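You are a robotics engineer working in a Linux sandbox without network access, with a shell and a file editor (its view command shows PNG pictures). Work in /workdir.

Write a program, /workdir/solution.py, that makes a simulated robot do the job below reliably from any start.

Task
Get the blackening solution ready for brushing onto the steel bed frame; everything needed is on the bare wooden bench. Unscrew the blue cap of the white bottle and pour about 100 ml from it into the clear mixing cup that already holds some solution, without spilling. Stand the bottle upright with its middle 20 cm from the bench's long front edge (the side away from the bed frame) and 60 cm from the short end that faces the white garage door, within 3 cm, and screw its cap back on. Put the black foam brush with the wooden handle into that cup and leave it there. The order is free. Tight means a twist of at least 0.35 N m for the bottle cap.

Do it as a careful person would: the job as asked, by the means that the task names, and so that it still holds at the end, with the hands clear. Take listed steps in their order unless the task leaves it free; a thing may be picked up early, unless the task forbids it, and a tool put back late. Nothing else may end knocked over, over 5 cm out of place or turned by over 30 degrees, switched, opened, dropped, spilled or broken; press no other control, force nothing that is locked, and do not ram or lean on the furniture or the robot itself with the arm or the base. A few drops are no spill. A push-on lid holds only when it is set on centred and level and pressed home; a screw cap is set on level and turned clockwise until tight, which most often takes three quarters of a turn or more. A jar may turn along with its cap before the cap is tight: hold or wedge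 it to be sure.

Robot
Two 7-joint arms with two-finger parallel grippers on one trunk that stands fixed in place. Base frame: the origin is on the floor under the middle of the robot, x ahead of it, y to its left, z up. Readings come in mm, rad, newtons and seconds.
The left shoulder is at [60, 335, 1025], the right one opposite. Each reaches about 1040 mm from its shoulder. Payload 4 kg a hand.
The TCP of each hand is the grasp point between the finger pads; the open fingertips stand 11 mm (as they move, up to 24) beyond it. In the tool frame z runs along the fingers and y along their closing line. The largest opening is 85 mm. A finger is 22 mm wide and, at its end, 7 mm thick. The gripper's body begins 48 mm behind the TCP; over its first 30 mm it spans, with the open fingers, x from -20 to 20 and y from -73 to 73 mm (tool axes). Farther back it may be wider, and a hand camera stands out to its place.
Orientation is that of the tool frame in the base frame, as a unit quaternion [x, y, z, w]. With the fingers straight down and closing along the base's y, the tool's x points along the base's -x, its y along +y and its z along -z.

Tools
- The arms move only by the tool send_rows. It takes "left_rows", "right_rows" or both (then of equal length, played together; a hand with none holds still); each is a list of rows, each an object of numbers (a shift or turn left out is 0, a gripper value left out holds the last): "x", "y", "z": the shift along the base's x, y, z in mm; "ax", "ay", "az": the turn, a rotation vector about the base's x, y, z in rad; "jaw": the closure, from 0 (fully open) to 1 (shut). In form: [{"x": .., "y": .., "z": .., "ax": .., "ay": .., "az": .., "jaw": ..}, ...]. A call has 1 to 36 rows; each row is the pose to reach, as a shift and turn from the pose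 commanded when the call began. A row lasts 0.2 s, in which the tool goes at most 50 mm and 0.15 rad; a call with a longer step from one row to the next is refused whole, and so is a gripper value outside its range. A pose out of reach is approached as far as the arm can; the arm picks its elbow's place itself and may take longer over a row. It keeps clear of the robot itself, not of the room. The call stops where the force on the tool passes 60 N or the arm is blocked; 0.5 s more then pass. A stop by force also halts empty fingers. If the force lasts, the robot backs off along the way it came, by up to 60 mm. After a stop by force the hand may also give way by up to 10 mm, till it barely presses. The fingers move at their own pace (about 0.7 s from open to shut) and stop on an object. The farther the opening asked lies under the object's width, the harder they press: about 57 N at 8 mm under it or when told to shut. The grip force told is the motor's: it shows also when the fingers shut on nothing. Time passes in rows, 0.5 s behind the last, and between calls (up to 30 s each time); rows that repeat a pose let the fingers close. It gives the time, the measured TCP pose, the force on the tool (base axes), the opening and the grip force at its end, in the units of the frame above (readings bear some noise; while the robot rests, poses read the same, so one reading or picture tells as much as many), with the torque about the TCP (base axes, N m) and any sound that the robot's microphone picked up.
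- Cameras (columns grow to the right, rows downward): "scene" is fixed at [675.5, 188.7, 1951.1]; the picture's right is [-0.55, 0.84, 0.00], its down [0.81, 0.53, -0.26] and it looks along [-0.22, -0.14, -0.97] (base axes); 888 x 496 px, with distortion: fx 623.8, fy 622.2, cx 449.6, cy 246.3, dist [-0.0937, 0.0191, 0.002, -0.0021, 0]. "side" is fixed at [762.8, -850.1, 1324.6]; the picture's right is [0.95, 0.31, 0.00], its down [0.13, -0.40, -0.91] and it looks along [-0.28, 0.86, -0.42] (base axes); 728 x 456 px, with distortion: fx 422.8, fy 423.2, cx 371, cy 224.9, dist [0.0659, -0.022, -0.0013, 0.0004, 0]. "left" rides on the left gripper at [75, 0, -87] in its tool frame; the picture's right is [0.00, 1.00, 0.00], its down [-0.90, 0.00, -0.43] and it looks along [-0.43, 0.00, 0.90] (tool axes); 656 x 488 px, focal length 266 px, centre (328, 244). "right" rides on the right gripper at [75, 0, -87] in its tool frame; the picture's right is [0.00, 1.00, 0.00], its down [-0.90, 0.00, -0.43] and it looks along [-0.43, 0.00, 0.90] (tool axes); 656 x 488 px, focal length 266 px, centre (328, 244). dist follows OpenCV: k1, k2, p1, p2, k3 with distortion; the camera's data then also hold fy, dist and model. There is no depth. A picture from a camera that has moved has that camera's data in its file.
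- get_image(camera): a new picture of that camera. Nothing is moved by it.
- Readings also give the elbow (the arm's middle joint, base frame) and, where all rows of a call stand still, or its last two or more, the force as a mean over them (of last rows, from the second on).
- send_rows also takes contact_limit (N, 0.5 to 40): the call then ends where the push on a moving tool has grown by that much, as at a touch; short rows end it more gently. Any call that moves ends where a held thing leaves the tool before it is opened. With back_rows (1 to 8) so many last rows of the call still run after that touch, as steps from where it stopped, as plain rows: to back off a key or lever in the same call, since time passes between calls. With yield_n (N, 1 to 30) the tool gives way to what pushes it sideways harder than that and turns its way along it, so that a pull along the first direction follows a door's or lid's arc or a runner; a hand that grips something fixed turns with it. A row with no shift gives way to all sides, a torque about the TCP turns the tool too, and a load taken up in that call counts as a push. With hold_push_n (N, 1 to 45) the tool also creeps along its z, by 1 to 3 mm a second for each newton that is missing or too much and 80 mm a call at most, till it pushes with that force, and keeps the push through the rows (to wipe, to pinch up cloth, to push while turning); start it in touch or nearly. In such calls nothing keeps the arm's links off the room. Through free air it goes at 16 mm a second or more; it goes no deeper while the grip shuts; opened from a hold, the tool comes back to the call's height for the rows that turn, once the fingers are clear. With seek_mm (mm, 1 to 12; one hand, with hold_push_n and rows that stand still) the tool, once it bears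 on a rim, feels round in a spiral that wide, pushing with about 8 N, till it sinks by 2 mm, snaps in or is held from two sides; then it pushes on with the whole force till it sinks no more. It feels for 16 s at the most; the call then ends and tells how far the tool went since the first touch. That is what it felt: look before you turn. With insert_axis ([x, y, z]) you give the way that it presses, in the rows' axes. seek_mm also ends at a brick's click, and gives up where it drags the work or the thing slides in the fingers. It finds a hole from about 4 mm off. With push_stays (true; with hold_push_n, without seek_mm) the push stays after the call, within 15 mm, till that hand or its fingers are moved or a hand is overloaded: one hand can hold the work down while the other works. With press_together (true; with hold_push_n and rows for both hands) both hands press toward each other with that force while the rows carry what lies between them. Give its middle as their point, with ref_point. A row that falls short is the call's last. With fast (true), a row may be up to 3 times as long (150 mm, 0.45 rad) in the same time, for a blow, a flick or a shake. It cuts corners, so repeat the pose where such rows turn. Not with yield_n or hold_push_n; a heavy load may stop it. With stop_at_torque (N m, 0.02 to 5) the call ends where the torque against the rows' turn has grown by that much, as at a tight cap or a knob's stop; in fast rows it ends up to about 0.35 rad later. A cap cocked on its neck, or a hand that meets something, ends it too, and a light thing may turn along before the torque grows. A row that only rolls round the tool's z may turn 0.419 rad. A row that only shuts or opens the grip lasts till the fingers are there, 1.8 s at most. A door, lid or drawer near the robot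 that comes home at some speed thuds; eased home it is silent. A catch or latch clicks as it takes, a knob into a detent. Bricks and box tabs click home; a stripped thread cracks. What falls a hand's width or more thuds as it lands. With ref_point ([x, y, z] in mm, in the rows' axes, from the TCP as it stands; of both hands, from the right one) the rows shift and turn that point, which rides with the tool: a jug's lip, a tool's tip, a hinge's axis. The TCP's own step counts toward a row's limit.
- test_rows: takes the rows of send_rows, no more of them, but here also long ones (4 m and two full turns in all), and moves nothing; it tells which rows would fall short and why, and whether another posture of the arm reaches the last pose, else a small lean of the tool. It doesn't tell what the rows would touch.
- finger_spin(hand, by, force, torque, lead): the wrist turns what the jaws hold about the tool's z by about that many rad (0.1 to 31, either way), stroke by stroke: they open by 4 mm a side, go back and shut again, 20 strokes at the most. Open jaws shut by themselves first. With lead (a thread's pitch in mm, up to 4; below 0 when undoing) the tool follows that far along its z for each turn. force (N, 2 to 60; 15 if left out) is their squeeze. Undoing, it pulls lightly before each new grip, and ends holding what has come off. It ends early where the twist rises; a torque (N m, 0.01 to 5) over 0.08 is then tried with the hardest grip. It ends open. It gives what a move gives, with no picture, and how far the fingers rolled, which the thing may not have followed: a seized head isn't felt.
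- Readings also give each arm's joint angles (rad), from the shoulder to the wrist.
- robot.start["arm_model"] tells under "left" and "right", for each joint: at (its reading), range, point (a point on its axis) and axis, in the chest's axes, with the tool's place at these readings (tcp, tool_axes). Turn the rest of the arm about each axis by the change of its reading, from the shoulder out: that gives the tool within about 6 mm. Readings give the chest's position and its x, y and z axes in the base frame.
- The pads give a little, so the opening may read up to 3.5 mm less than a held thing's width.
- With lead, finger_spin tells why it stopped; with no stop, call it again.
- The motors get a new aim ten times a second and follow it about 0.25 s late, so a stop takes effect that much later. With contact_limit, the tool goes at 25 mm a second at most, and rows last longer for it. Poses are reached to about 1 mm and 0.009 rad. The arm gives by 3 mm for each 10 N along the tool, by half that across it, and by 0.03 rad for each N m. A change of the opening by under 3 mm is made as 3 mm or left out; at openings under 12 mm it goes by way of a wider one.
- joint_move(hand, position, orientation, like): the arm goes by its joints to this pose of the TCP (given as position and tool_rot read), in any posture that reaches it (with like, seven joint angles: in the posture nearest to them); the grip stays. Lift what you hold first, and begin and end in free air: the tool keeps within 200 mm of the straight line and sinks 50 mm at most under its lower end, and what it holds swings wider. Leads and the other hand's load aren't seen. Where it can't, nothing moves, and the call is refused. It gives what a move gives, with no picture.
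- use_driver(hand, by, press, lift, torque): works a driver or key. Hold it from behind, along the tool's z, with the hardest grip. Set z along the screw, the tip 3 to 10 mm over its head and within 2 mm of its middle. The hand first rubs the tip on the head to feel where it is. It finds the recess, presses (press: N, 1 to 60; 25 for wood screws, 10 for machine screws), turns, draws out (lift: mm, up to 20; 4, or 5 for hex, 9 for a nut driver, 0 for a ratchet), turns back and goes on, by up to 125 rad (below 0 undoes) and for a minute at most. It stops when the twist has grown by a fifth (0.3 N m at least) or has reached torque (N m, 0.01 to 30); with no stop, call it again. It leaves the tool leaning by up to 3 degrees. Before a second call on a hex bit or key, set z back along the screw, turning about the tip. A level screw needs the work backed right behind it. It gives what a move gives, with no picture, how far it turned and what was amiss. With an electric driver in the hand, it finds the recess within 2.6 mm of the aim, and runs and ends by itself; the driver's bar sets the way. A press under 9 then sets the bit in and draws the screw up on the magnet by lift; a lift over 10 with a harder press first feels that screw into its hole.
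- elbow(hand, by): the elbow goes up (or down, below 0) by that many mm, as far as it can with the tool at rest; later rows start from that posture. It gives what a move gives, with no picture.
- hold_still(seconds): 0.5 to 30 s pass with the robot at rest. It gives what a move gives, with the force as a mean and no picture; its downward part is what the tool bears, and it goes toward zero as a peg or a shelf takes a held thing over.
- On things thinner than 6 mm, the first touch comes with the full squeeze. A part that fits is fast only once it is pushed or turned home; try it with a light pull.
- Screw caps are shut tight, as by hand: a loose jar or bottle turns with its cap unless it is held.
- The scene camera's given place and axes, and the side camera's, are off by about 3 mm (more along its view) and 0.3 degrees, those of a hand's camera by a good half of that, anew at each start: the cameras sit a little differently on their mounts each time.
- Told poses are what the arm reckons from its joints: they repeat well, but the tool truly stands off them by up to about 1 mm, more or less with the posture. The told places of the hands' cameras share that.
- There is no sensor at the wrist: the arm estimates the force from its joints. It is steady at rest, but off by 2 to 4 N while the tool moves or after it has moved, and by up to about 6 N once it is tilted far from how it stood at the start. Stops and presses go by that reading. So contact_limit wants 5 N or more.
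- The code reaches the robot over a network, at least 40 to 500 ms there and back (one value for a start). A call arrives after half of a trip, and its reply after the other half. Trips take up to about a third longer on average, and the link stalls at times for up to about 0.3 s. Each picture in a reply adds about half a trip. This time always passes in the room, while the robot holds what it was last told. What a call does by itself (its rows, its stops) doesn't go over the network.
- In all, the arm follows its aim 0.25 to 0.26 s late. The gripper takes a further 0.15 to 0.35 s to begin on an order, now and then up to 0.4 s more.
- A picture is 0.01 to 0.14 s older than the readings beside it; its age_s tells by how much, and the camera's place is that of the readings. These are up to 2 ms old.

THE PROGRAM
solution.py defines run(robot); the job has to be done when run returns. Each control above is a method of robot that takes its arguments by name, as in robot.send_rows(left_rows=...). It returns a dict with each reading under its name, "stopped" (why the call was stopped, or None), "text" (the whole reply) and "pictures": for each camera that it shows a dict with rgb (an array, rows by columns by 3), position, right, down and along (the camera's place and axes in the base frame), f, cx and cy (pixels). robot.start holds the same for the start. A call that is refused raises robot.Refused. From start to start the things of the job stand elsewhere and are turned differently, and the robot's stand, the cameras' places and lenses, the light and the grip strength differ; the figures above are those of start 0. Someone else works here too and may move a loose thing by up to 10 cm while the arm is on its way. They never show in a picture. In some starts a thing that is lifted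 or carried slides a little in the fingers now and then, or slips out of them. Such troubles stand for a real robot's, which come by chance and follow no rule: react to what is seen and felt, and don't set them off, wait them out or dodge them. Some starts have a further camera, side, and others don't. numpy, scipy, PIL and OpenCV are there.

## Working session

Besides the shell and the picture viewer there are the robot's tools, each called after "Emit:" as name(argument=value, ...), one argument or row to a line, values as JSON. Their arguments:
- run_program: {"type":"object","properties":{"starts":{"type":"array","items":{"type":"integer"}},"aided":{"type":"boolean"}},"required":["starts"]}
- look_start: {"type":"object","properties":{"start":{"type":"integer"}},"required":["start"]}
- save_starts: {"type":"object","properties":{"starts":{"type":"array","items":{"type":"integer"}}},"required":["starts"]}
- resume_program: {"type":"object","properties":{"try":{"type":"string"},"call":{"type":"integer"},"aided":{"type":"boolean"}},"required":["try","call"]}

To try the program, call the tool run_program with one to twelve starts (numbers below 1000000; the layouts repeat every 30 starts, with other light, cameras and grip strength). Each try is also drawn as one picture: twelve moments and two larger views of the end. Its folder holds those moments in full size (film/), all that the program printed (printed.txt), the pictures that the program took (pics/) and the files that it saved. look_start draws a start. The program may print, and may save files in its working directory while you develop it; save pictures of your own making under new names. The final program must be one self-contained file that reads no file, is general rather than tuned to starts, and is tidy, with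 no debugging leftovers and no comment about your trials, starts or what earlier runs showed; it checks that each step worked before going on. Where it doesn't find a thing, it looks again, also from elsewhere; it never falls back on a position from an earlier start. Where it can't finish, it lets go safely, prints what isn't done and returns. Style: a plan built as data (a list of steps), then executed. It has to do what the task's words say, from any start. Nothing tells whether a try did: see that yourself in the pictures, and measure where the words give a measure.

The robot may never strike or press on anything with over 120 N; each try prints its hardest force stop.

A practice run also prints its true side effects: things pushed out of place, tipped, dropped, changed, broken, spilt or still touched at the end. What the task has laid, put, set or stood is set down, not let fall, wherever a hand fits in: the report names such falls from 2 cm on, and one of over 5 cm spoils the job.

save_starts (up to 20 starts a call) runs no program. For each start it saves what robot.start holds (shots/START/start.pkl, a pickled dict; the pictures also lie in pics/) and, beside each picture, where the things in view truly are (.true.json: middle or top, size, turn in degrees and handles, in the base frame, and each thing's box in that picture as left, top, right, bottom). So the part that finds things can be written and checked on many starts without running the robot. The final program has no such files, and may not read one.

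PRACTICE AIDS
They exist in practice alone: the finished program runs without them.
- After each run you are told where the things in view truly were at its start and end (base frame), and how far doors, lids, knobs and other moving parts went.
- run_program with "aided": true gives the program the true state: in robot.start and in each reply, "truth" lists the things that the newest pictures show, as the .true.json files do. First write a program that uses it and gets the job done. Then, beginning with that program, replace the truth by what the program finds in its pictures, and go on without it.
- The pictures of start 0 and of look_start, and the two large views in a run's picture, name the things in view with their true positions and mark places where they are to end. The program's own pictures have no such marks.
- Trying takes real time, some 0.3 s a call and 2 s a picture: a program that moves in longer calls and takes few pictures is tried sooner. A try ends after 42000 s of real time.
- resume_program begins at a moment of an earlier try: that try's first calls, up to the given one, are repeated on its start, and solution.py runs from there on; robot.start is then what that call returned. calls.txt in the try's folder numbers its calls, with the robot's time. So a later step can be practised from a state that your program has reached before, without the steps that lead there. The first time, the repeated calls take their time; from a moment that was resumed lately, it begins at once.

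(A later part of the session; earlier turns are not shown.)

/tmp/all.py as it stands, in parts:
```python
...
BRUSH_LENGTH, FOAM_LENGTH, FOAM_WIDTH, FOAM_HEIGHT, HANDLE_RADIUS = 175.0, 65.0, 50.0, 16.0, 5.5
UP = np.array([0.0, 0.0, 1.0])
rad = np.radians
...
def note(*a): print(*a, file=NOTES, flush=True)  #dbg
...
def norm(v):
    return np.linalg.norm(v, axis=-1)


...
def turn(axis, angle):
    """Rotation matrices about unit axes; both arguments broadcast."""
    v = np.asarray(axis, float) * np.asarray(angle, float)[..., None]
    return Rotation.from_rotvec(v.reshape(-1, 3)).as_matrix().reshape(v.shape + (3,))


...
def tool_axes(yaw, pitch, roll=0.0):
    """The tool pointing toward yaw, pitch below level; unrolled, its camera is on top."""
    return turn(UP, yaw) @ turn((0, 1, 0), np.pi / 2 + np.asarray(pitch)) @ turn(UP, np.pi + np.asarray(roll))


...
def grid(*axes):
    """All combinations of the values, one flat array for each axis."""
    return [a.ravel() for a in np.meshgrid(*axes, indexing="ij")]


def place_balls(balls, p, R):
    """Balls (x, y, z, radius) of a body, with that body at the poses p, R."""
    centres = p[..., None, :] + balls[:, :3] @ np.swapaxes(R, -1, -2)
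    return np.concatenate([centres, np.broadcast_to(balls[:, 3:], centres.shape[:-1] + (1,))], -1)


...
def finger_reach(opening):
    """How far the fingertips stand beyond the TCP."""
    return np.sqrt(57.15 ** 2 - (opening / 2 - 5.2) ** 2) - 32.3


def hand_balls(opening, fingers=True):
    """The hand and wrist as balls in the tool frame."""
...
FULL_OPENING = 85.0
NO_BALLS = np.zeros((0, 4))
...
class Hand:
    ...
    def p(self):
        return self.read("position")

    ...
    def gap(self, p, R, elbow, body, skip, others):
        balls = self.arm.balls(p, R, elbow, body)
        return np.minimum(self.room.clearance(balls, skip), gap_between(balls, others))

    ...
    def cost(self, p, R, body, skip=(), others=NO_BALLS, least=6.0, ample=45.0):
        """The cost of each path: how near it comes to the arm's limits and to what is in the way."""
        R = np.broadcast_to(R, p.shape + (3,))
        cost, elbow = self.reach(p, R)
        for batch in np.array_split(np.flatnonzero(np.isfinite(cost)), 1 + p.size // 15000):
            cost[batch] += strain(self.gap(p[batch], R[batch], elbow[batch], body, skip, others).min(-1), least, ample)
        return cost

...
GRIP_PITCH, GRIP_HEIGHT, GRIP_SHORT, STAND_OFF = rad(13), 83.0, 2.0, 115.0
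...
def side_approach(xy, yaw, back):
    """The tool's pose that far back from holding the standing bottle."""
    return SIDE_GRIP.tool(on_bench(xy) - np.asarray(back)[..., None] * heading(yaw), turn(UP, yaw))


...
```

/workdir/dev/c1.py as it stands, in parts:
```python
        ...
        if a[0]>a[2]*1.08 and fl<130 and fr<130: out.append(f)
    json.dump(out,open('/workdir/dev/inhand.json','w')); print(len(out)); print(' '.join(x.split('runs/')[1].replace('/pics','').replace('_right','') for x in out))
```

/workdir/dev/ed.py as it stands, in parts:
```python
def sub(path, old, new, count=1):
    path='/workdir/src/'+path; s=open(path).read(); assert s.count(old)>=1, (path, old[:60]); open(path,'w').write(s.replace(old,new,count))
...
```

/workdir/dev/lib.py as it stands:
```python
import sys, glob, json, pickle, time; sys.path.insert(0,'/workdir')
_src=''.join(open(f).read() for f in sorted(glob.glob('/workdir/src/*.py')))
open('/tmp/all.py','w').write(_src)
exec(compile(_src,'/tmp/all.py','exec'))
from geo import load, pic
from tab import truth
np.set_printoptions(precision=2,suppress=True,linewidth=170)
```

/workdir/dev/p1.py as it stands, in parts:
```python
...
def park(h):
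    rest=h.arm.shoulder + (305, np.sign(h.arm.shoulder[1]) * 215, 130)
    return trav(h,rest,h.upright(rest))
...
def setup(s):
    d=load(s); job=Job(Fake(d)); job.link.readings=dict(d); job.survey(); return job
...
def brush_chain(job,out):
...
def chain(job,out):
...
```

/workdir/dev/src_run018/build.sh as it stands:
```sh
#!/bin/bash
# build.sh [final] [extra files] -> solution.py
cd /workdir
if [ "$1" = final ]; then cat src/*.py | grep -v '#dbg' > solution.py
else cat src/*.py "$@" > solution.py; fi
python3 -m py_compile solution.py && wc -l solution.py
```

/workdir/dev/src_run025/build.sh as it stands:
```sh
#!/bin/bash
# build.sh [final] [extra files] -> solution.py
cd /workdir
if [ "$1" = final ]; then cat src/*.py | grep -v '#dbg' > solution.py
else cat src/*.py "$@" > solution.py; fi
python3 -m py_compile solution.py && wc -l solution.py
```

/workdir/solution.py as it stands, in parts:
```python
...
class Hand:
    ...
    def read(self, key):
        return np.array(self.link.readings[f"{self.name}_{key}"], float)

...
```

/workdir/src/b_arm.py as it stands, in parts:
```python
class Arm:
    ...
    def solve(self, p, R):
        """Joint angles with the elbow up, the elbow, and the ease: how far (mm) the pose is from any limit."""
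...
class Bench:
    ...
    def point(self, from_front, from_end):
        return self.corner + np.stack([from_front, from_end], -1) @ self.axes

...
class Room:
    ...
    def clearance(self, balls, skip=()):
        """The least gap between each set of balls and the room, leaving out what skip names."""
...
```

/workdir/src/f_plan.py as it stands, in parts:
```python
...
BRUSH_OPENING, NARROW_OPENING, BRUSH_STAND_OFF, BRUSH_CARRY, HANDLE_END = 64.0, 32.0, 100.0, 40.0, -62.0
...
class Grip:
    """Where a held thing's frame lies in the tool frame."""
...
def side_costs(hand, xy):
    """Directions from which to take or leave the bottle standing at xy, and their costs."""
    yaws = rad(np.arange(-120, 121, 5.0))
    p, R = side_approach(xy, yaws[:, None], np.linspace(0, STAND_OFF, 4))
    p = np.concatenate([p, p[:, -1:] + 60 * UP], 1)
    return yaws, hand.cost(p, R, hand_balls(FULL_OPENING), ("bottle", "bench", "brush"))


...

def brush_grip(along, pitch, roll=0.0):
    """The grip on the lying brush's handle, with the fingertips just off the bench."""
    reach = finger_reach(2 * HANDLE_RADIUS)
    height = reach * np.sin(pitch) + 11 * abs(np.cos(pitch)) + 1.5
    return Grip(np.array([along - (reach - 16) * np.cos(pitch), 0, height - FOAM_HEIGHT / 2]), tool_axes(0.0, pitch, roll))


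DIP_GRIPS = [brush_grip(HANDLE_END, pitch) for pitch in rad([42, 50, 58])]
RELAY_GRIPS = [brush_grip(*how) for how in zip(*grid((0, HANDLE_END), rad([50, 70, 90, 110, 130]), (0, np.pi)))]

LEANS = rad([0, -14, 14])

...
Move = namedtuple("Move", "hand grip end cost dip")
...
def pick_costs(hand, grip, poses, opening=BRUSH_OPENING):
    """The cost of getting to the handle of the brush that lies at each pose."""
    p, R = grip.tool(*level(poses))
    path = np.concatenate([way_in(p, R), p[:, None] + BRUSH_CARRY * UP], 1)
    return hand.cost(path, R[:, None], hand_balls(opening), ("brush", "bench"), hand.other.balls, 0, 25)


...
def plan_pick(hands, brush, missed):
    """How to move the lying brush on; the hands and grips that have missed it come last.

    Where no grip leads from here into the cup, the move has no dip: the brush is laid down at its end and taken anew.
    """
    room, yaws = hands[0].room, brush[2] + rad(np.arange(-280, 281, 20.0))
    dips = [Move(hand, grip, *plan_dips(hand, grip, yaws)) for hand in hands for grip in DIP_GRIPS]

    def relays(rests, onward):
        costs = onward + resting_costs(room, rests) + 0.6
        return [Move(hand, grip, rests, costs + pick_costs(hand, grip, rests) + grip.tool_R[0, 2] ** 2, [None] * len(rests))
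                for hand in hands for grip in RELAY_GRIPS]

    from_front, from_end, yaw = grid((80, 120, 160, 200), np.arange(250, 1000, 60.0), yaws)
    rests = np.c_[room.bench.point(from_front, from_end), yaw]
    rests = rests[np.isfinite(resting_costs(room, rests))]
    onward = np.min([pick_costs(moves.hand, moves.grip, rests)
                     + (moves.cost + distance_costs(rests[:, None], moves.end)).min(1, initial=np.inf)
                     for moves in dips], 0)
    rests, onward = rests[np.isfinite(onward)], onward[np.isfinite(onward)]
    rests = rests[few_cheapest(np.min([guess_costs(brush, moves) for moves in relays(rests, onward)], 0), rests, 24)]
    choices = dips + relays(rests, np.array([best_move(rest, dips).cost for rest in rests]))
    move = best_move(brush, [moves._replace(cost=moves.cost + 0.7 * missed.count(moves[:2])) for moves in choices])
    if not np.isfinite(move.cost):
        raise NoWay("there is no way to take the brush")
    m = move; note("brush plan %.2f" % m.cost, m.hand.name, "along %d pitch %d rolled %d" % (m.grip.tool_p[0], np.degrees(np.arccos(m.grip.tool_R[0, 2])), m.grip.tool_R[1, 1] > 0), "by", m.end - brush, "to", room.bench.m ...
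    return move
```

View /workdir/runs/025_start83/film.png

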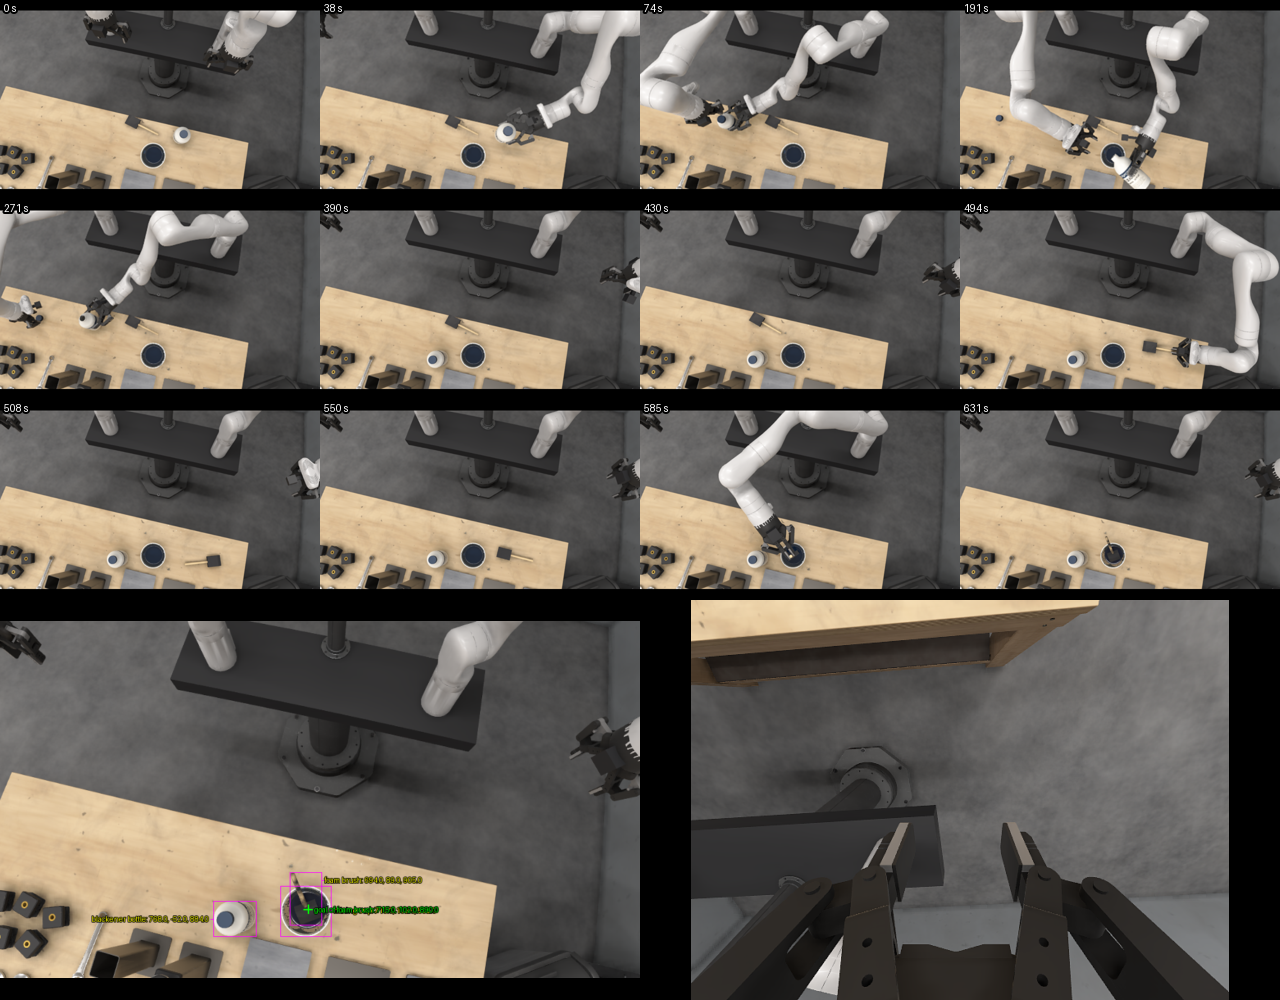

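```bash
cd /workdir && cat > /tmp/e.py <<'EOF'
import sys; sys.path.insert(0,'/workdir/dev')
from ed import sub
sub('f_plan.py','''def brush_grip(along, pitch, roll=0.0):
    """The grip on the lying brush's handle, with the fingertips just off the bench."""
    reach = finger_reach(2 * HANDLE_RADIUS)
    height = reach * np.sin(pitch) + 11 * abs(np.cos(pitch)) + 1.5
    return Grip(np.array([along - (reach - 16) * np.cos(pitch), 0, height - FOAM_HEIGHT / 2]), tool_axes(0.0, pitch, roll))
''','''def brush_grip(along, pitch, roll=0.0, slant=0.0):
    """The grip on the lying brush's handle, with the fingertips just off the bench; a slant about it adds reach."""
    reach, R = finger_reach(2 * HANDLE_RADIUS), turn((1, 0, 0), slant)
    height = reach * np.sin(pitch) + 11 * abs(np.cos(pitch)) + 1.5 + 16 * abs(slant)
    return Grip(R @ (along - (reach - 16) * np.cos(pitch), 0, height - FOAM_HEIGHT / 2), R @ tool_axes(0.0, pitch, roll))
''')
sub('f_plan.py','''RELAY_GRIPS = [brush_grip(*how) for how in zip(*grid((0, HANDLE_END), rad([50, 70, 90, 110, 130]), (0, np.pi)))]

''','''RELAY_GRIPS = [brush_grip(*how) for pitches, slants in (([50, 70, 90, 110, 130], [0]), ([70, 90, 110], [-9, 9]))
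               for how in zip(*grid((0, HANDLE_END), rad(pitches), (0, np.pi), rad(slants)))]
''')
sub('f_plan.py','''        return [Move(hand, grip, rests, costs + pick_costs(hand, grip, rests) + grip.tool_R[0, 2] ** 2, [None] * len(rests))
                for hand in hands for grip in RELAY_GRIPS]
''','''        return [Move(hand, grip, rests, costs + pick_costs(hand, grip, rests) + grip.tool_R[:2, 2] ** 2 @ (1, 80),
                     [None] * len(rests)) for hand in hands for grip in RELAY_GRIPS]
''')
sub('f_plan.py','''"along %d pitch %d rolled %d" % (m.grip.tool_p[0], np.degrees(np.arccos(m.grip.tool_R[0, 2])), m.grip.tool_R[1, 1] > 0)''','''"along %d pitch %d rolled %d%s" % (m.grip.tool_p[0], np.degrees(np.arccos(m.grip.tool_R[0, 2])), m.grip.tool_R[1, 1] > 0, "SLANT" * int(abs(m.grip.tool_R[1, 2]) > 0.01))''')
EOF
python3 /tmp/e.py && cat > dev/p13.py <<'EOF'
from p1 import *
cases=[(15,(735,260),(755.53,-255.47,1.64)),(23,(675,147),(788.91,-234.65,1.54)),(3,(703,307),(782.39,-298.62,-1.53)),(3,(711,354),(781.99,-456.62,1.7)),(5,(660,243),(765.42,-252.62,-1.49)),(27,(650,281),(778.01,-412.13,-1.68)),(5,(674,300),(770.73,-419.84,-1.55)),(15,(623,319),(834.17,-204.57,4.73)),(15,(623,319),(815,-204.57,4.73)),(15,(623,319),(800,-204.57,4.73)),(15,(623,319),(761,-222,4.73))]
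for s,c,b in cases:
    job=setup(s); room=job.room; park(job.left); park(job.right); room.bottle=room.bench.point(200.,600.); room.cup=np.array(c,float)
    room.brush=np.array(b,float); out=[]; t=time.time()
    try: brush_chain(job,out); print('ok',s,b,*out[:3],'t%.0f'%(time.time()-t))
    except Trouble as e: print('BAD',s,b,*out)
EOF
cd dev && python3 p13.py | cut -c1-200
```

```text
ok 15 (755.53, -255.47, 1.64) 
     brush plan 5.46 right along -3 pitch 70 rolled 0SLANT by [-0.5  58.37 -1.75] to [200. 790.] yaw -6 RELAY open 64 0.3(0,0,0.8) t6
ok 23 (788.91, -234.65, 1.54) 
     brush plan 7.01 right along -3 pitch 70 rolled 0SLANT by [-72.78  -6.23  -2.44] to [160. 790.] yaw -51 RELAY open 64 0.4(0,0,0.8) t4
ok 3 (782.39, -298.62, -1.53) 
     brush plan 5.94 right along -62 pitch 90 rolled 0SLANT by [-67.74   0.36   0.7 ] to [160. 790.] yaw -47 RELAY open 64 1.2(0,0,4.1) t3
ok 3 (781.99, -456.62, 1.7) 
     brush plan 6.50 right along 0 pitch 90 rolled 0SLANT by [-107.34  158.43   -2.79] to [120. 790.] yaw -62 RELAY open 64 0.3(0,0,0.9) t4
ok 5 (765.42, -252.62, -1.49) 
     brush plan 7.32 right along -3 pitch 70 rolled 0SLANT by [-11.61   5.59   0.7 ] to [200. 790.] yaw -45 RELAY open 64 0.6(0,50,4.2) t5
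ok 27 (778.01, -412.13, -1.68) 
     brush plan 6.02 right along -58 pitch 110 rolled 0SLANT by [-65.71 167.92   0.7 ] to [160. 790.] yaw -56 RELAY open 64 0.5(0,0,3.7) t4
ok 5 (770.73, -419.84, -1.55) 
     brush plan 5.80 right along -3 pitch 70 rolled 0SLANT by [-16.92 172.81   1.05] to [200. 790.] yaw -28 RELAY open 64 0.5(0,0,4.2) t4
BAD 15 (834.17, -204.57, 4.73)
ok 15 (815, -204.57, 4.73) 
     brush plan 6.87 right along 3 pitch 110 rolled 0SLANT by [-99.9  -52.57   0.35] to [160. 850.] yaw -68 RELAY open 64 1.5(0,0,3.9v) t6
ok 15 (800, -204.57, 4.73) 
     brush plan 5.59 right along 3 pitch 110 rolled 0SLANT by [-84.9  -52.57   0.35] to [160. 850.] yaw -68 RELAY open 64 0.8(0,0,3.8) t5
ok 15 (761, -222, 4.73) 
     brush plan 4.85 right along -56 pitch 130 rolled 0 by [-85.97  24.81   0.35] to [120. 790.] yaw -68 RELAY open 64 0.7(0,0,3.8) t5
```

```bash
cd /workdir/dev && cat > /tmp/t.py <<'EOF'
import sys; sys.path.insert(0,'/workdir/dev')
from p1 import *
for s,b,c in [(6,(690,127),(570,160)),(30,(643,6),(533,71)),(28,(731,235),(615,252)),(8,(750,59),(632,77)),(18,(697,62),(571,69))]:
    job=setup(s); room=job.room; room.bottle=np.array(b,float); room.cup=np.array(c,float); park(job.right)
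    for hand in job.hands:
        yaws=rad(np.arange(-130,131,5.)); p,R=side_approach(room.bottle,yaws[:,None],np.linspace(0,STAND_OFF,4)); p=np.concatenate([p,p[:,-1:]+60*UP],1); R=np.broadcast_to(R,p.shape+(3,))
        q,el,ease=hand.arm.solve(p,R); g=hand.gap(p,R,el,hand_balls(85.),('bottle','bench','brush'),NO_BALLS).min(1); g2=hand.gap(p,R,el,hand_balls(85.),('bottle','bench','brush','cup'),NO_BALLS).min(1)
        k=np.argsort(-np.minimum(g,ease.min(1)))[:4]
        print(s,hand.name,[(int(np.degrees(yaws[i])),int(ease[i].min()),int(g[i]),int(g2[i])) for i in k])
job=setup(26); print(job.room.bench.corner); H=job.room.heights
for i in range(10,60,3): print(''.join(' .:-=+*#%@@@@'[int(h//20)] for h in H[i,10:160:1]))
EOF
python3 /tmp/t.py
```

```text
6 left [(-100, -2, 0, 62), (-95, 29, -5, 68), (65, -9, -5, 86), (59, 27, -10, 87)]
6 right [(100, 40, 18, 33), (95, 84, 16, 60), (90, 98, 14, 75), (85, 110, 13, 78)]
30 left [(50, 21, -2, 71), (-110, 3, -3, 22), (45, 40, -7, 73), (-105, 33, -8, 28)]
30 right [(100, 52, 31, 34), (95, 67, 27, 48), (90, 79, 24, 61), (85, 91, 22, 65)]
28 left [(70, 18, -13, 68), (-85, 28, -15, 38), (65, 42, -18, 71), (-90, -19, -9, 25)]
28 right [(90, 17, 5, 57), (85, 53, 4, 60), (80, 87, -1, 62), (75, 119, -7, 65)]
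8 left [(-90, 39, -8, 64), (-95, -13, -2, 60), (-85, 70, -13, 67), (-80, 85, -18, 69)]
8 right [(90, 54, 7, 61), (95, 6, 9, 46), (85, 93, 6, 66), (80, 107, 0, 68)]
18 left [(-100, 11, 14, 28), (-95, 44, 9, 40), (-90, 60, 3, 54), (-85, 74, -2, 59)]
18 right [(95, 70, 14, 18), (90, 85, 11, 33), (85, 98, 5, 47), (100, 32, 0, 0)]
[507.8  546.34]
                                                                                                                                                      
                                                                                                                                                      
                                                                                                                                                      
                      @@@                                                                                                                             
                  @@@@@@                                                                                                                              
               @@@@@@@                                                                                                                                
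            @@@@@@@@                                                                                                                                  
            @@@@@@@                                                                                                                                   
            @@@@@                                                                                                                                     
            @@@@@@@@@#======     :=============    ==============-                                                                                    
            @@@@@@@@--------     :-------------    ---------------                                               ---  ======@@@@@@@@                  
            @@@@@:::::::::::     ::::::::::::::    :::::::::::::::      .--@@@@+-.   ---@@@@=:.                =++:.::++-------@@@@@@@@     @@        
            ................                                            .:@@@@@@::   :::@@@@@::        ..        @@@@@      :::: ::@@@@@@@@@@@        
                                                                        ...@@@@...   ...+@@@@..                   .--@@@@@==----:.   ..@@@@@@@        
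                                                               ::::          **            ==.          ..         .::: .:###*--::::.      @@@        
               .:::::::::                                      ......                                   ..                   **++::: ..     @@        
               ..........                                                                               ::           --       **++==-..               
```

```bash
cd /workdir && cat > /tmp/e.py <<'EOF'
import sys; sys.path.insert(0,'/workdir/dev')
from ed import sub
sub('f_plan.py','''    """Directions from which to take or leave the bottle standing at xy, and their costs."""
''','''    """Directions from which to take or leave the bottle standing at xy, and their costs.

    As a last resort the hand passes under the cup's rim, where the cup is narrower than its post.
    """
''')
sub('f_plan.py','''    return yaws, hand.cost(p, R, hand_balls(FULL_OPENING), ("bottle", "bench", "brush"))
''','''    body, skip = hand_balls(FULL_OPENING), ("bottle", "bench", "brush")
    under_rim = 2 + hand.cost(p, R, body, skip + ("cup",)) + 3 * hand.cost(p, R, body, skip, least=-8)
    return yaws, np.minimum(hand.cost(p, R, body, skip), under_rim)
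''')
EOF
python3 /tmp/e.py && cat > /tmp/t.py <<'EOF'
import sys; sys.path.insert(0,'/workdir/dev')
from p1 import *
for s,b,c in [(6,(690,127),(570,160)),(30,(643,6),(533,71)),(28,(731,235),(615,252)),(8,(750,59),(632,77)),(18,(697,62),(571,69))]:
    job=setup(s); room=job.room; room.bottle=np.array(b,float); room.cup=np.array(c,float)
    out=chain(job,[]); print(s,*out[:7],'TROUBLE' in out and out[-1])
EOF
python3 /tmp/t.py | cut -c1-200
cat > /tmp/x.py <<'EOF'


RELAY_GRIPS = [g for g in RELAY_GRIPS if abs(g.tool_R[1, 2]) > 0.01]
_side_costs = side_costs


def side_costs(hand, xy):
    yaws, costs = _side_costs(hand, xy)
    if norm(xy - hand.room.cup) < 135:
        fine = np.flatnonzero(np.isfinite(costs) & (yaws < 0))
        k = fine[-1]
        p, R = side_approach(xy, yaws[k], np.linspace(0, STAND_OFF, 4))
        note("forced yaw", np.degrees(yaws[k]), "gap", hand.room.clearance(place_balls(hand_balls(85.0), p, R), ("bottle", "bench", "brush")))
        costs[k] = -5
    return yaws, costs
EOF
cat /tmp/x.py dev/x_brush.py > dev/x_slant.py && src/build.sh dev/x_slant.py
```

```text
6 0.3(0,0,1.2) take -95 6.1 1.1(0,110,3.8) here inf ->600,-130,-50 0.0 lift 149 0.4(0,50,1.8) cap 670,-430 False
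30 0.2(0,0,0.7) take 45 5.5 0.9(0,110,3.5) here inf ->573,-103,10 0.0 lift 149 0.4(0,0,1.9) cap 579,-493 False
28 0.2(0,0,0.7) TROUBLE there is no way to take there is no way to take
8 0.3(0,0,1.2) TROUBLE there is no way to take there is no way to take
18 0.2(0,0,0.6) take -95 0.9 1.0(0,110,3.9) here inf ->578,-98,10 0.1 lift 149 0.4(0,0,1.8) cap 623,-428 False
2302 solution.py
```

Emit:
run_program(
  starts=[18,78,3,8,15,28,12,13],
)

```text
start 18: the program ran to its end; ended at 127 s after 63 calls; force stops 0; side effects: none; picture: runs/026_start18/film.png
truly, at the start (base frame, mm): blackener bottle middle [697.0, 62.0, 884.0], turned 165.0 degrees; mixing cup middle [571.0, 69.0, 862.0], turned -150.0 degrees; foam brush middle [631.0, -195.0, 808.0], turned 29.0 degrees; bottle cap middle [697.0, 62.0, 963.0], turned 165.0 degrees; levelling foot middle [860.0, -120.0, 1017.0], turned -90.0 degrees
truly, at the end (base frame, mm): blackener bottle middle [702.0, -50.0, 884.0], turned -78.0 degrees; mixing cup middle [571.0, 69.0, 862.0], turned -150.0 degrees; foam brush middle [590.0, 64.0, 890.0], turned 153.0 degrees
truly, parts that move: degreaser spray trigger turns from 0 (shut) to 20 (open) degrees: -0 at the start, -0 to -0 on the way, -0 at the end
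done

start 78: the program ran to its end; ended at 208 s after 100 calls; force stops 0; side effects: none; picture: runs/026_start78/film.png
truly, at the start (base frame, mm): blackener bottle middle [697.0, 62.0, 884.0], turned 165.0 degrees; mixing cup middle [571.0, 69.0, 862.0], turned -150.0 degrees; bare bench top top [905.0, -115.0, 800.0], turned -90.0 degrees; foam brush middle [631.0, -195.0, 808.0], turned 29.0 degrees
truly, at the end (base frame, mm): blackener bottle middle [706.0, -45.0, 884.0], turned -72.0 degrees; mixing cup middle [571.0, 69.0, 862.0], turned -150.0 degrees; bare bench top top [905.0, -115.0, 800.0], turned -90.0 degrees; foam brush middle [588.0, 61.0, 890.0], turned 161.0 degrees
truly, parts that move: degreaser spray trigger turns from 0 (shut) to 20 (open) degrees: -0 at the start, -0 to -0 on the way, -0 at the end
Trying to dip the brush: the brush is not between the fingers.
done

start 3: the program ran to its end; ended at 251 s after 114 calls; force stops 0; side effects: none; picture: runs/026_start3/film.png
truly, at the start (base frame, mm): blackener bottle middle [677.0, -25.0, 884.0], turned -90.0 degrees; mixing cup middle [682.0, 354.0, 862.0], turned 3.0 degrees; bare bench top top [955.0, -165.0, 800.0], turned -90.0 degrees; foam brush middle [716.0, -264.0, 808.0], turned -112.0 degrees; bottle cap middle [677.0, -25.0, 963.0], turned -90.0 degrees
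truly, at the end (base frame, mm): blackener bottle middle [754.0, -108.0, 884.0], turned -90.0 degrees; mixing cup middle [682.0, 354.0, 862.0], turned 3.0 degrees; bare bench top top [955.0, -165.0, 800.0], turned -90.0 degrees; foam brush middle [674.0, 373.0, 889.0], turned -68.0 degrees
truly, parts that move: degreaser spray trigger turns from 0 (shut) to 20 (open) degrees: -0 at the start, -0 to -0 on the way, -0 at the end
Trying to dip the brush: the fingers have missed the handle.
Trying to dip the brush: the brush is not between the fingers.
done

start 8: the program ran to its end; ended at 207 s after 99 calls; force stops 0; side effects: none; picture: runs/026_start8/film.png
truly, at the start (base frame, mm): blackener bottle middle [759.0, 84.0, 884.0], turned 29.0 degrees; mixing cup middle [631.0, 342.0, 862.0], turned 82.0 degrees; bare bench top top [955.0, -115.0, 800.0], turned -90.0 degrees; foam brush middle [797.0, -263.0, 808.0], turned -116.0 degrees; bottle cap middle [759.0, 84.0, 963.0], turned 29.0 degrees
truly, at the end (base frame, mm): blackener bottle middle [751.0, -51.0, 884.0], turned 28.0 degrees; mixing cup middle [631.0, 342.0, 862.0], turned 82.0 degrees; bare bench top top [955.0, -115.0, 800.0], turned -90.0 degrees; foam brush middle [636.0, 323.0, 890.0], turned 111.0 degrees
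Trying to dip the brush: the brush is not between the fingers.
done

start 15: the program ran to its end; ended at 189 s after 97 calls; force stops 0; side effects: none; picture: runs/026_start15/film.png
truly, at the start (base frame, mm): blackener bottle middle [605.0, 139.0, 884.0], turned 118.0 degrees; mixing cup middle [623.0, 325.0, 862.0], turned 176.0 degrees; bare bench top top [955.0, -65.0, 800.0], turned -90.0 degrees; foam brush middle [761.0, -222.0, 808.0], turned -89.0 degrees; bottle cap middle [605.0, 139.0, 963.0], turned 118.0 degrees
truly, at the end (base frame, mm): blackener bottle middle [757.0, -7.0, 884.0], turned 123.0 degrees; mixing cup middle [623.0, 325.0, 862.0], turned 176.0 degrees; bare bench top top [955.0, -65.0, 800.0], turned -90.0 degrees; foam brush middle [632.0, 309.0, 890.0], turned 119.0 degrees
Trying to dip the brush: the brush is not between the fingers.
done

start 28: the program ran to its end; ended at 312 s after 151 calls; force stops 0; side effects: none; picture: runs/026_start28/film.png
truly, at the start (base frame, mm): blackener bottle middle [683.0, 19.0, 884.0], turned 22.0 degrees; mixing cup middle [747.0, 160.0, 862.0], turned 93.0 degrees; bare bench top top [955.0, -65.0, 800.0], turned -90.0 degrees; foam brush middle [757.0, -254.0, 808.0], turned -115.0 degrees; bottle cap middle [683.0, 19.0, 963.0], turned 22.0 degrees
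truly, at the end (base frame, mm): blackener bottle middle [760.0, -4.0, 884.0], turned 32.0 degrees; mixing cup middle [747.0, 160.0, 862.0], turned 93.0 degrees; bare bench top top [955.0, -65.0, 800.0], turned -90.0 degrees; foam brush middle [737.0, 142.0, 889.0], turned 56.0 degrees
Trying to dip the brush: the brush is not between the fingers.
Trying to dip the brush: the fingers have missed the handle.
Trying to dip the brush: the right hand did not get there (stopped in row 5 (right hand): the held thing left the tool; the commanded pose is now the measured one).
Trying to dip the brush: the brush is not between the fingers.
done

start 12: the program ran to its end; ended at 195 s after 101 calls; force stops 0; side effects: none; picture: runs/026_start12/film.png
truly, at the start (base frame, mm): blackener bottle middle [757.0, 12.0, 884.0], turned 86.0 degrees; mixing cup middle [695.0, 415.0, 862.0], turned -42.0 degrees; bare bench top top [955.0, -115.0, 800.0], turned -90.0 degrees; foam brush middle [683.0, -314.0, 808.0], turned 177.0 degrees; bottle cap middle [757.0, 12.0, 963.0], turned 86.0 degrees
truly, at the end (base frame, mm): blackener bottle middle [757.0, -49.0, 884.0], turned 86.0 degrees; mixing cup middle [695.0, 415.0, 862.0], turned -42.0 degrees; bare bench top top [955.0, -115.0, 800.0], turned -90.0 degrees; foam brush middle [680.0, 429.0, 889.0], turned -50.0 degrees
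Trying to dip the brush: the left hand did not get there (stopped in row 8 (left hand): the held thing left the tool; the commanded pose is now the measured one).
done

start 13: the program ran to its end; ended at 188 s after 98 calls; force stops 0; side effects: none; picture: runs/026_start13/film.png
truly, at the start (base frame, mm): blackener bottle middle [657.0, -63.0, 884.0], turned 1.0 degrees; mixing cup middle [609.0, 124.0, 862.0], turned -122.0 degrees; bare bench top top [905.0, -165.0, 800.0], turned -90.0 degrees; foam brush middle [659.0, -397.0, 808.0], turned 39.0 degrees; bottle cap middle [657.0, -63.0, 963.0], turned 1.0 degrees
truly, at the end (base frame, mm): blackener bottle middle [706.0, -100.0, 884.0], turned 0.0 degrees; mixing cup middle [609.0, 124.0, 862.0], turned -122.0 degrees; bare bench top top [905.0, -165.0, 800.0], turned -90.0 degrees; foam brush middle [618.0, 140.0, 890.0], turned -123.0 degrees
Trying to dip the brush: the fingers have missed the handle.
done
```

```bash
cd /workdir; for s in 18 78 3 8 15 28 12 13; do echo "== $s"; grep -E "forced|brush plan|brush near|between the fingers [0-9]|brush width|TROUBLE|MOVED" runs/026_start$s/notes.txt | cut -c1-130; done
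```

```text
== 18
forced yaw -85.0 gap [-3.11 13.98 30.96 57.88]
forced yaw -80.0 gap [-5.32  8.14 23.03 45.13]
forced yaw -80.0 gap [-5.08  8.8  23.58 45.92]
brush plan 1.35 right along -66 pitch 58 rolled 0 by [-29.44  42.12   1.4 ] to [ 93.92 698.11] yaw 109 spin 39 lean 0
brush near [ 629.05 -194.      0.48] 0.72
between the fingers 0.72 [ 0.37  0.25 -0.  ]
brush width 10.1 [ 570.4 -224.9  828.4]
== 78
forced yaw -80.0 gap [-6.65 11.17 24.76 49.58]
forced yaw -80.0 gap [-5.8  12.2  26.64 52.27]
forced yaw -80.0 gap [-5.09 12.89 27.31 52.87]
brush plan 1.38 right along -66 pitch 58 rolled 0 by [-32.37  43.56   1.4 ] to [ 91.07 710.27] yaw 108 spin 40 lean 0
brush near [ 633.82 -196.83    0.5 ] 0.73
between the fingers 0.03 [-0.24 -0.44 -0.6 ]
TROUBLE the brush is not between the fingers
MOVED brush [ 633.82 -196.83    0.5 ] [ 582.01 -131.83    0.54]
brush plan 4.12 right along -3 pitch 70 rolled 0SLANT by [  82.72 -103.26    0.7 ] to [160. 790.] yaw 70 RELAY
brush near [ 588.41 -130.15    0.52] 0.81
between the fingers 0.53 [-0.59  0.1  -0.04]
brush width 10.0 [ 583.4 -128.7  831.2]
brush plan 1.44 right along -67 pitch 49 rolled 0 by [-67.15  81.76   0.7 ] to [ 93.91 709.27] yaw 110 spin 40 lean 0
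brush near [ 668.31 -238.85    1.22] 0.78
between the fingers 0.76 [ 0.39 -0.03  0.19]
brush width 10.0 [ 645.3 -302.8  828.1]
== 3
brush plan 5.59 right along -58 pitch 110 rolled 0SLANT by [ -3.95 -25.74   1.05] to [160. 790.] yaw -52 RELAY
brush near [ 717.68 -262.13    4.33] 0.64
between the fingers 0.39 [-0.41 -0.04  0.16]
brush width 0.0 [ 736.8 -206.1  835.6]
TROUBLE the fingers have missed the handle
brush plan 5.72 right along 0 pitch 90 rolled 0SLANT by [ -2.91 -36.1    1.05] to [160. 790.] yaw -52 RELAY
brush near [ 719.44 -262.93    4.3 ] 0.74
between the fingers 0.05 [0.65 0.32 0.69]
TROUBLE the brush is not between the fingers
MOVED brush [ 719.44 -262.93    4.3 ] [ 795.49 -332.7     4.23]
brush plan 6.15 right along 3 pitch 110 rolled 0SLANT by [-80.72  34.46   1.05] to [160. 790.] yaw -57 RELAY
brush near [ 790.86 -331.66    4.25] 0.50
between the fingers 0.28 [ 0.03 -0.64 -0.54]
brush width 9.9 [ 786.3 -333.5  830.6]
brush plan 2.78 left along -66 pitch 58 rolled 0 by [-90.91 469.75   2.44] to [ 68.19 320.25] yaw 82 spin 40 lean 0
brush near [ 709.53 -290.75   -1.02] 0.79
between the fingers 0.80 [-0.11  0.71 -0.1 ]
brush width 9.9 [ 674.8 -232.9  828.6]
== 8
brush plan 5.38 right along -58 pitch 110 rolled 0SLANT by [-80.3   18.97   1.05] to [160. 790.] yaw -56 RELAY
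brush near [ 798.78 -260.64    4.26] 0.64
between the fingers 0.04 [ 0.45 -0.69  0.16]
TROUBLE the brush is not between the fingers
MOVED brush [ 798.78 -260.64    4.26] [ 716.64 -219.58    4.27]
brush plan 5.49 right along 0 pitch 90 rolled 0SLANT by [ -3.89 -20.72   1.05] to [160. 790.] yaw -55 RELAY
brush near [ 721.84 -221.42    4.28] 0.69
between the fingers 0.54 [0.12 0.44 0.59]
brush width 9.9 [ 719.  -219.6  829.4]
brush plan 2.74 left along -66 pitch 58 rolled 0 by [-51.82 385.3    2.09] to [108.69 405.09] yaw 64 spin 40 lean 0
brush near [ 714.66 -242.24   -0.98] 0.77
between the fingers 0.75 [-0.58  0.01 -0.1 ]
brush width 9.9 [ 677.2 -186.6  829. ]
== 15
brush plan 5.22 right along -3 pitch 70 rolled 0SLANT by [-4.48 27.24  1.4 ] to [200. 790.] yaw -9 RELAY
brush near [ 760.34 -222.97    4.73] 0.74
between the fingers 0.20 [0.34 0.13 0.26]
TROUBLE the brush is not between the fingers
brush plan 5.24 right along -62 pitch 90 rolled 0SLANT by [-5.28 25.84  1.4 ] to [200. 790.] yaw -8 RELAY
brush near [ 760.78 -223.98    4.74] 0.72
between the fingers 0.78 [-0.37 -0.32  0.19]
brush width 9.7 [ 755.5 -161.9  829.5]
brush plan 2.43 left along -66 pitch 58 rolled 0 by [-110.38  347.76    1.4 ] to [ 89.65 442.83] yaw 71 spin 40 lean 0
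brush near [ 752.37 -196.28   -0.16] 0.77
between the fingers 0.75 [0.63 0.21 0.2 ]
brush width 9.9 [ 687.  -185.3  828.8]
== 28
brush plan 5.25 right along -58 pitch 110 rolled 0SLANT by [-43.72  63.81   1.05] to [160. 790.] yaw -56 RELAY
brush near [ 758.81 -248.11    4.25] 0.57
between the fingers 0.05 [ 0.19 -0.61 -0.44]
TROUBLE the brush is not between the fingers
MOVED brush [ 758.81 -248.11    4.25] [ 805.55 -328.67    4.24]
brush plan 5.58 right along -58 pitch 110 rolled 1SLANT by [-88.46 135.21   1.05] to [160. 790.] yaw -56 RELAY
brush near [ 802.35 -325.83    4.26] 0.66
between the fingers 0.43 [-0.51 -0.79  0.06]
brush width 0.0 [ 825.5 -272.   835.9]
TROUBLE the fingers have missed the handle
brush plan 5.63 right along 3 pitch 110 rolled 0SLANT by [-125.39   72.46    0.7 ] to [120. 850.] yaw -76 RELAY
brush near [ 800.19 -329.79    4.24] 0.56
between the fingers 0.35 [-0.99  0.23 -0.44]
brush width 9.9 [ 794.7 -330.9  830.7]
TROUBLE the right hand did not get there (stopped in row 5 (right hand): the held thing left the tool; the commanded pose is now t
brush plan 5.50 right along -3 pitch 70 rolled 0SLANT by [-35.39  35.3    0.35] to [160. 850.] yaw -67 RELAY
brush near [ 747.99 -283.96    4.75] 0.77
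between the fingers 0.16 [-0.66  0.17 -0.24]
TROUBLE the brush is not between the fingers
brush plan 5.49 right along -3 pitch 70 rolled 1SLANT by [-31.03  30.5    0.35] to [160. 850.] yaw -67 RELAY
brush near [ 750.02 -285.36    4.76] 0.88
between the fingers 0.50 [-0.07 -0.4   0.76]
brush width 9.9 [ 746.1 -282.7  831.7]
brush plan 2.92 left along -66 pitch 58 rolled 0 by [-90.34 564.2   -0.35] to [ 67.98 284.71] yaw -87 spin -40 lean 0
brush near [ 716.14 -249.5    -1.19] 0.79
between the fingers 0.83 [ 0.54  0.53 -0.  ]
brush width 9.9 [ 691.7 -187.1  828.5]
== 12
brush plan 5.85 right along -58 pitch 110 rolled 1SLANT by [32.95 12.51  2.09] to [160. 850.] yaw -62 RELAY
brush near [ 679.19 -313.86    3.09] 0.81
between the fingers 0.45 [0.33 0.56 0.96]
brush width 9.5 [ 738.4 -313.   831.5]
brush plan 3.11 left along -66 pitch 58 rolled 0 by [-92.81 546.25   2.44] to [ 64.97 305.22] yaw 77 spin 39 lean 0
brush near [ 711.03 -299.56   -1.1 ] 0.71
between the fingers 0.74 [-0.53  0.2  -0.8 ]
brush width 10.1 [ 680.3 -239.9  828.3]
TROUBLE the left hand did not get there (stopped in row 8 (left hand): the held thing left the tool; the commanded pose is now the
brush plan 2.43 left along -66 pitch 58 rolled 0 by [-23.41 507.53   2.09] to [ 81.92 307.31] yaw 88 spin 39 lean 0
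brush near [ 663.76 -268.25    5.71] 0.74
between the fingers 0.72 [ 0.19 -0.33 -0.  ]
brush width 10.1 [ 607.8 -232.6  828.7]
== 13
brush plan 6.91 right along -65 pitch 70 rolled 0SLANT by [-30.83 225.11  -1.75] to [120. 670.] yaw -60 RELAY
brush near [ 657.92 -396.95    0.67] 0.75
between the fingers 0.69 [-0.88 -0.43 -0.24]
brush width 0.0 [ 609.4 -441.8  835.9]
TROUBLE the fingers have missed the handle
brush plan 6.97 right along -3 pitch 70 rolled 0SLANT by [  5.89 107.1   -0.7 ] to [160. 790.] yaw -1 RELAY
brush near [ 657.32 -396.43    0.66] 0.77
between the fingers 0.31 [ 0.09 -0.28  0.46]
brush width 9.9 [ 653.  -395.6  831.4]
brush plan 3.94 left along -68 pitch 42 rolled 0 by [-56.66 237.29   0.7 ] to [103.15 552.65] yaw 38 spin -160 lean -14
brush near [ 663.54 -290.06   -0.01] 0.75
between the fingers 0.75 [-0.77  0.03  0.2 ]
brush width 9.9 [ 594.5 -289.4  826.8]
```

```bash
cd /workdir && cat > /tmp/e.py <<'EOF'
import sys; sys.path.insert(0,'/workdir/dev')
from ed import sub
sub('f_plan.py','''RELAY_GRIPS = [brush_grip(*how) for pitches, slants in (([50, 70, 90, 110, 130], [0]), ([70, 90, 110], [-9, 9]))
               for how in zip(*grid((0, HANDLE_END), rad(pitches), (0, np.pi), rad(slants)))]
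''','''RELAY_GRIPS = [brush_grip(along, *how) for along, slants in ((0, [0, -9, 9]), (HANDLE_END, [0]))
               for how in zip(*grid(rad([50, 70, 90, 110, 130]), (0, np.pi), rad(slants)))]
''')
EOF
python3 /tmp/e.py && cd dev && python3 p13.py | cut -c1-160 | paste - - | cut -c1-170; (timeout 480 python3 p10.py 'range(0,15)' 5 > /tmp/a.txt & timeout 480 python3 p10.py 'range(15,30)' 5 > /tmp/b.txt; wait); cat /tmp/a.txt /tmp/b.txt | grep -c " ok "; cat /tmp/a.txt /tmp/b.txt | grep -v " ok " | cut -c1-150; grep -c SLANT /tmp/a.txt /tmp/b.txt
```

```text
ok 15 (755.53, -255.47, 1.64) 	     brush plan 5.45 right along -3 pitch 70 rolled 0SLANT by [-0.5  58.37 -2.09] to [200. 790.] yaw -26 RELAY open 64 0.3(0,0,0.8) t6
ok 23 (788.91, -234.65, 1.54) 	     brush plan 7.01 right along -3 pitch 70 rolled 0SLANT by [-72.78  -6.23  -2.44] to [160. 790.] yaw -51 RELAY open 64 0.4(0,0,0.8) t4
ok 3 (782.39, -298.62, -1.53) 	     brush plan 6.29 right along -3 pitch 70 rolled 0SLANT by [-67.74   0.36   0.7 ] to [160. 790.] yaw -47 RELAY open 64 1.5(0,0,4.3v) t4
ok 3 (781.99, -456.62, 1.7) 	     brush plan 6.50 right along 0 pitch 90 rolled 0SLANT by [-107.34  158.43   -2.79] to [120. 790.] yaw -62 RELAY open 64 0.3(0,0,0.9) t4
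ok 5 (765.42, -252.62, -1.49) 	     brush plan 7.32 right along -3 pitch 70 rolled 0SLANT by [-11.61   5.59   0.7 ] to [200. 790.] yaw -45 RELAY open 64 0.6(0,50,4.2) t5
ok 27 (778.01, -412.13, -1.68) 	     brush plan 6.03 right along -3 pitch 70 rolled 0SLANT by [-65.71 167.92   0.7 ] to [160. 790.] yaw -56 RELAY open 64 0.6(0,0,4.3) t4
ok 5 (770.73, -419.84, -1.55) 	     brush plan 5.51 right along -5 pitch 49 rolled 0SLANT by [-16.92 172.81   1.05] to [200. 790.] yaw -28 RELAY open 64 0.6(0,0,4.4) t3
BAD 15 (834.17, -204.57, 4.73)	ok 15 (815, -204.57, 4.73) 
     brush plan 6.87 right along 3 pitch 110 rolled 0SLANT by [-99.9  -52.57   0.35] to [160. 850.] yaw -68 RELAY open 64 1.5(0,0,3.9v) t5	ok 15 (800, -204.57, 4.73) 
     brush plan 5.59 right along 3 pitch 110 rolled 0SLANT by [-84.9  -52.57   0.35] to [160. 850.] yaw -68 RELAY open 64 0.8(0,0,3.8) t5	ok 15 (761, -222, 4.73) 
     brush plan 4.85 right along -56 pitch 130 rolled 0 by [-85.97  24.81   0.35] to [120. 790.] yaw -68 RELAY open 64 0.7(0,0,3.8) t5	
63
532 180 0
15 [ 832.69 -277.58    4.73] gap 39 cup 509 bottle 161 BAD there is no way to take the brush t1
15 [ 826.55 -202.64    4.73] gap 35 cup 437 bottle 91 BAD there is no way to take the brush t1
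505 113 2
/tmp/a.txt:2
/tmp/b.txt:0
```

```bash
cd /workdir && cat src/build.sh && src/build.sh final && wc -l solution.py && python -c "import ast;ast.parse(open('solution.py').read())" && grep -n "dbg\|note(" solution.py | head; awk 'length>125' solution.py | wc -l; python -m pyflakes solution.py 2>&1 | head
```

```text
#!/bin/bash
# build.sh [final] [extra files] -> solution.py
cd /workdir
if [ "$1" = final ]; then cat src/*.py | grep -v '#dbg' > solution.py
else cat src/*.py "$@" > solution.py; fi
python3 -m py_compile solution.py && wc -l solution.py
2235 solution.py
2235 solution.py
0
python3.13: No module named pyflakes
```

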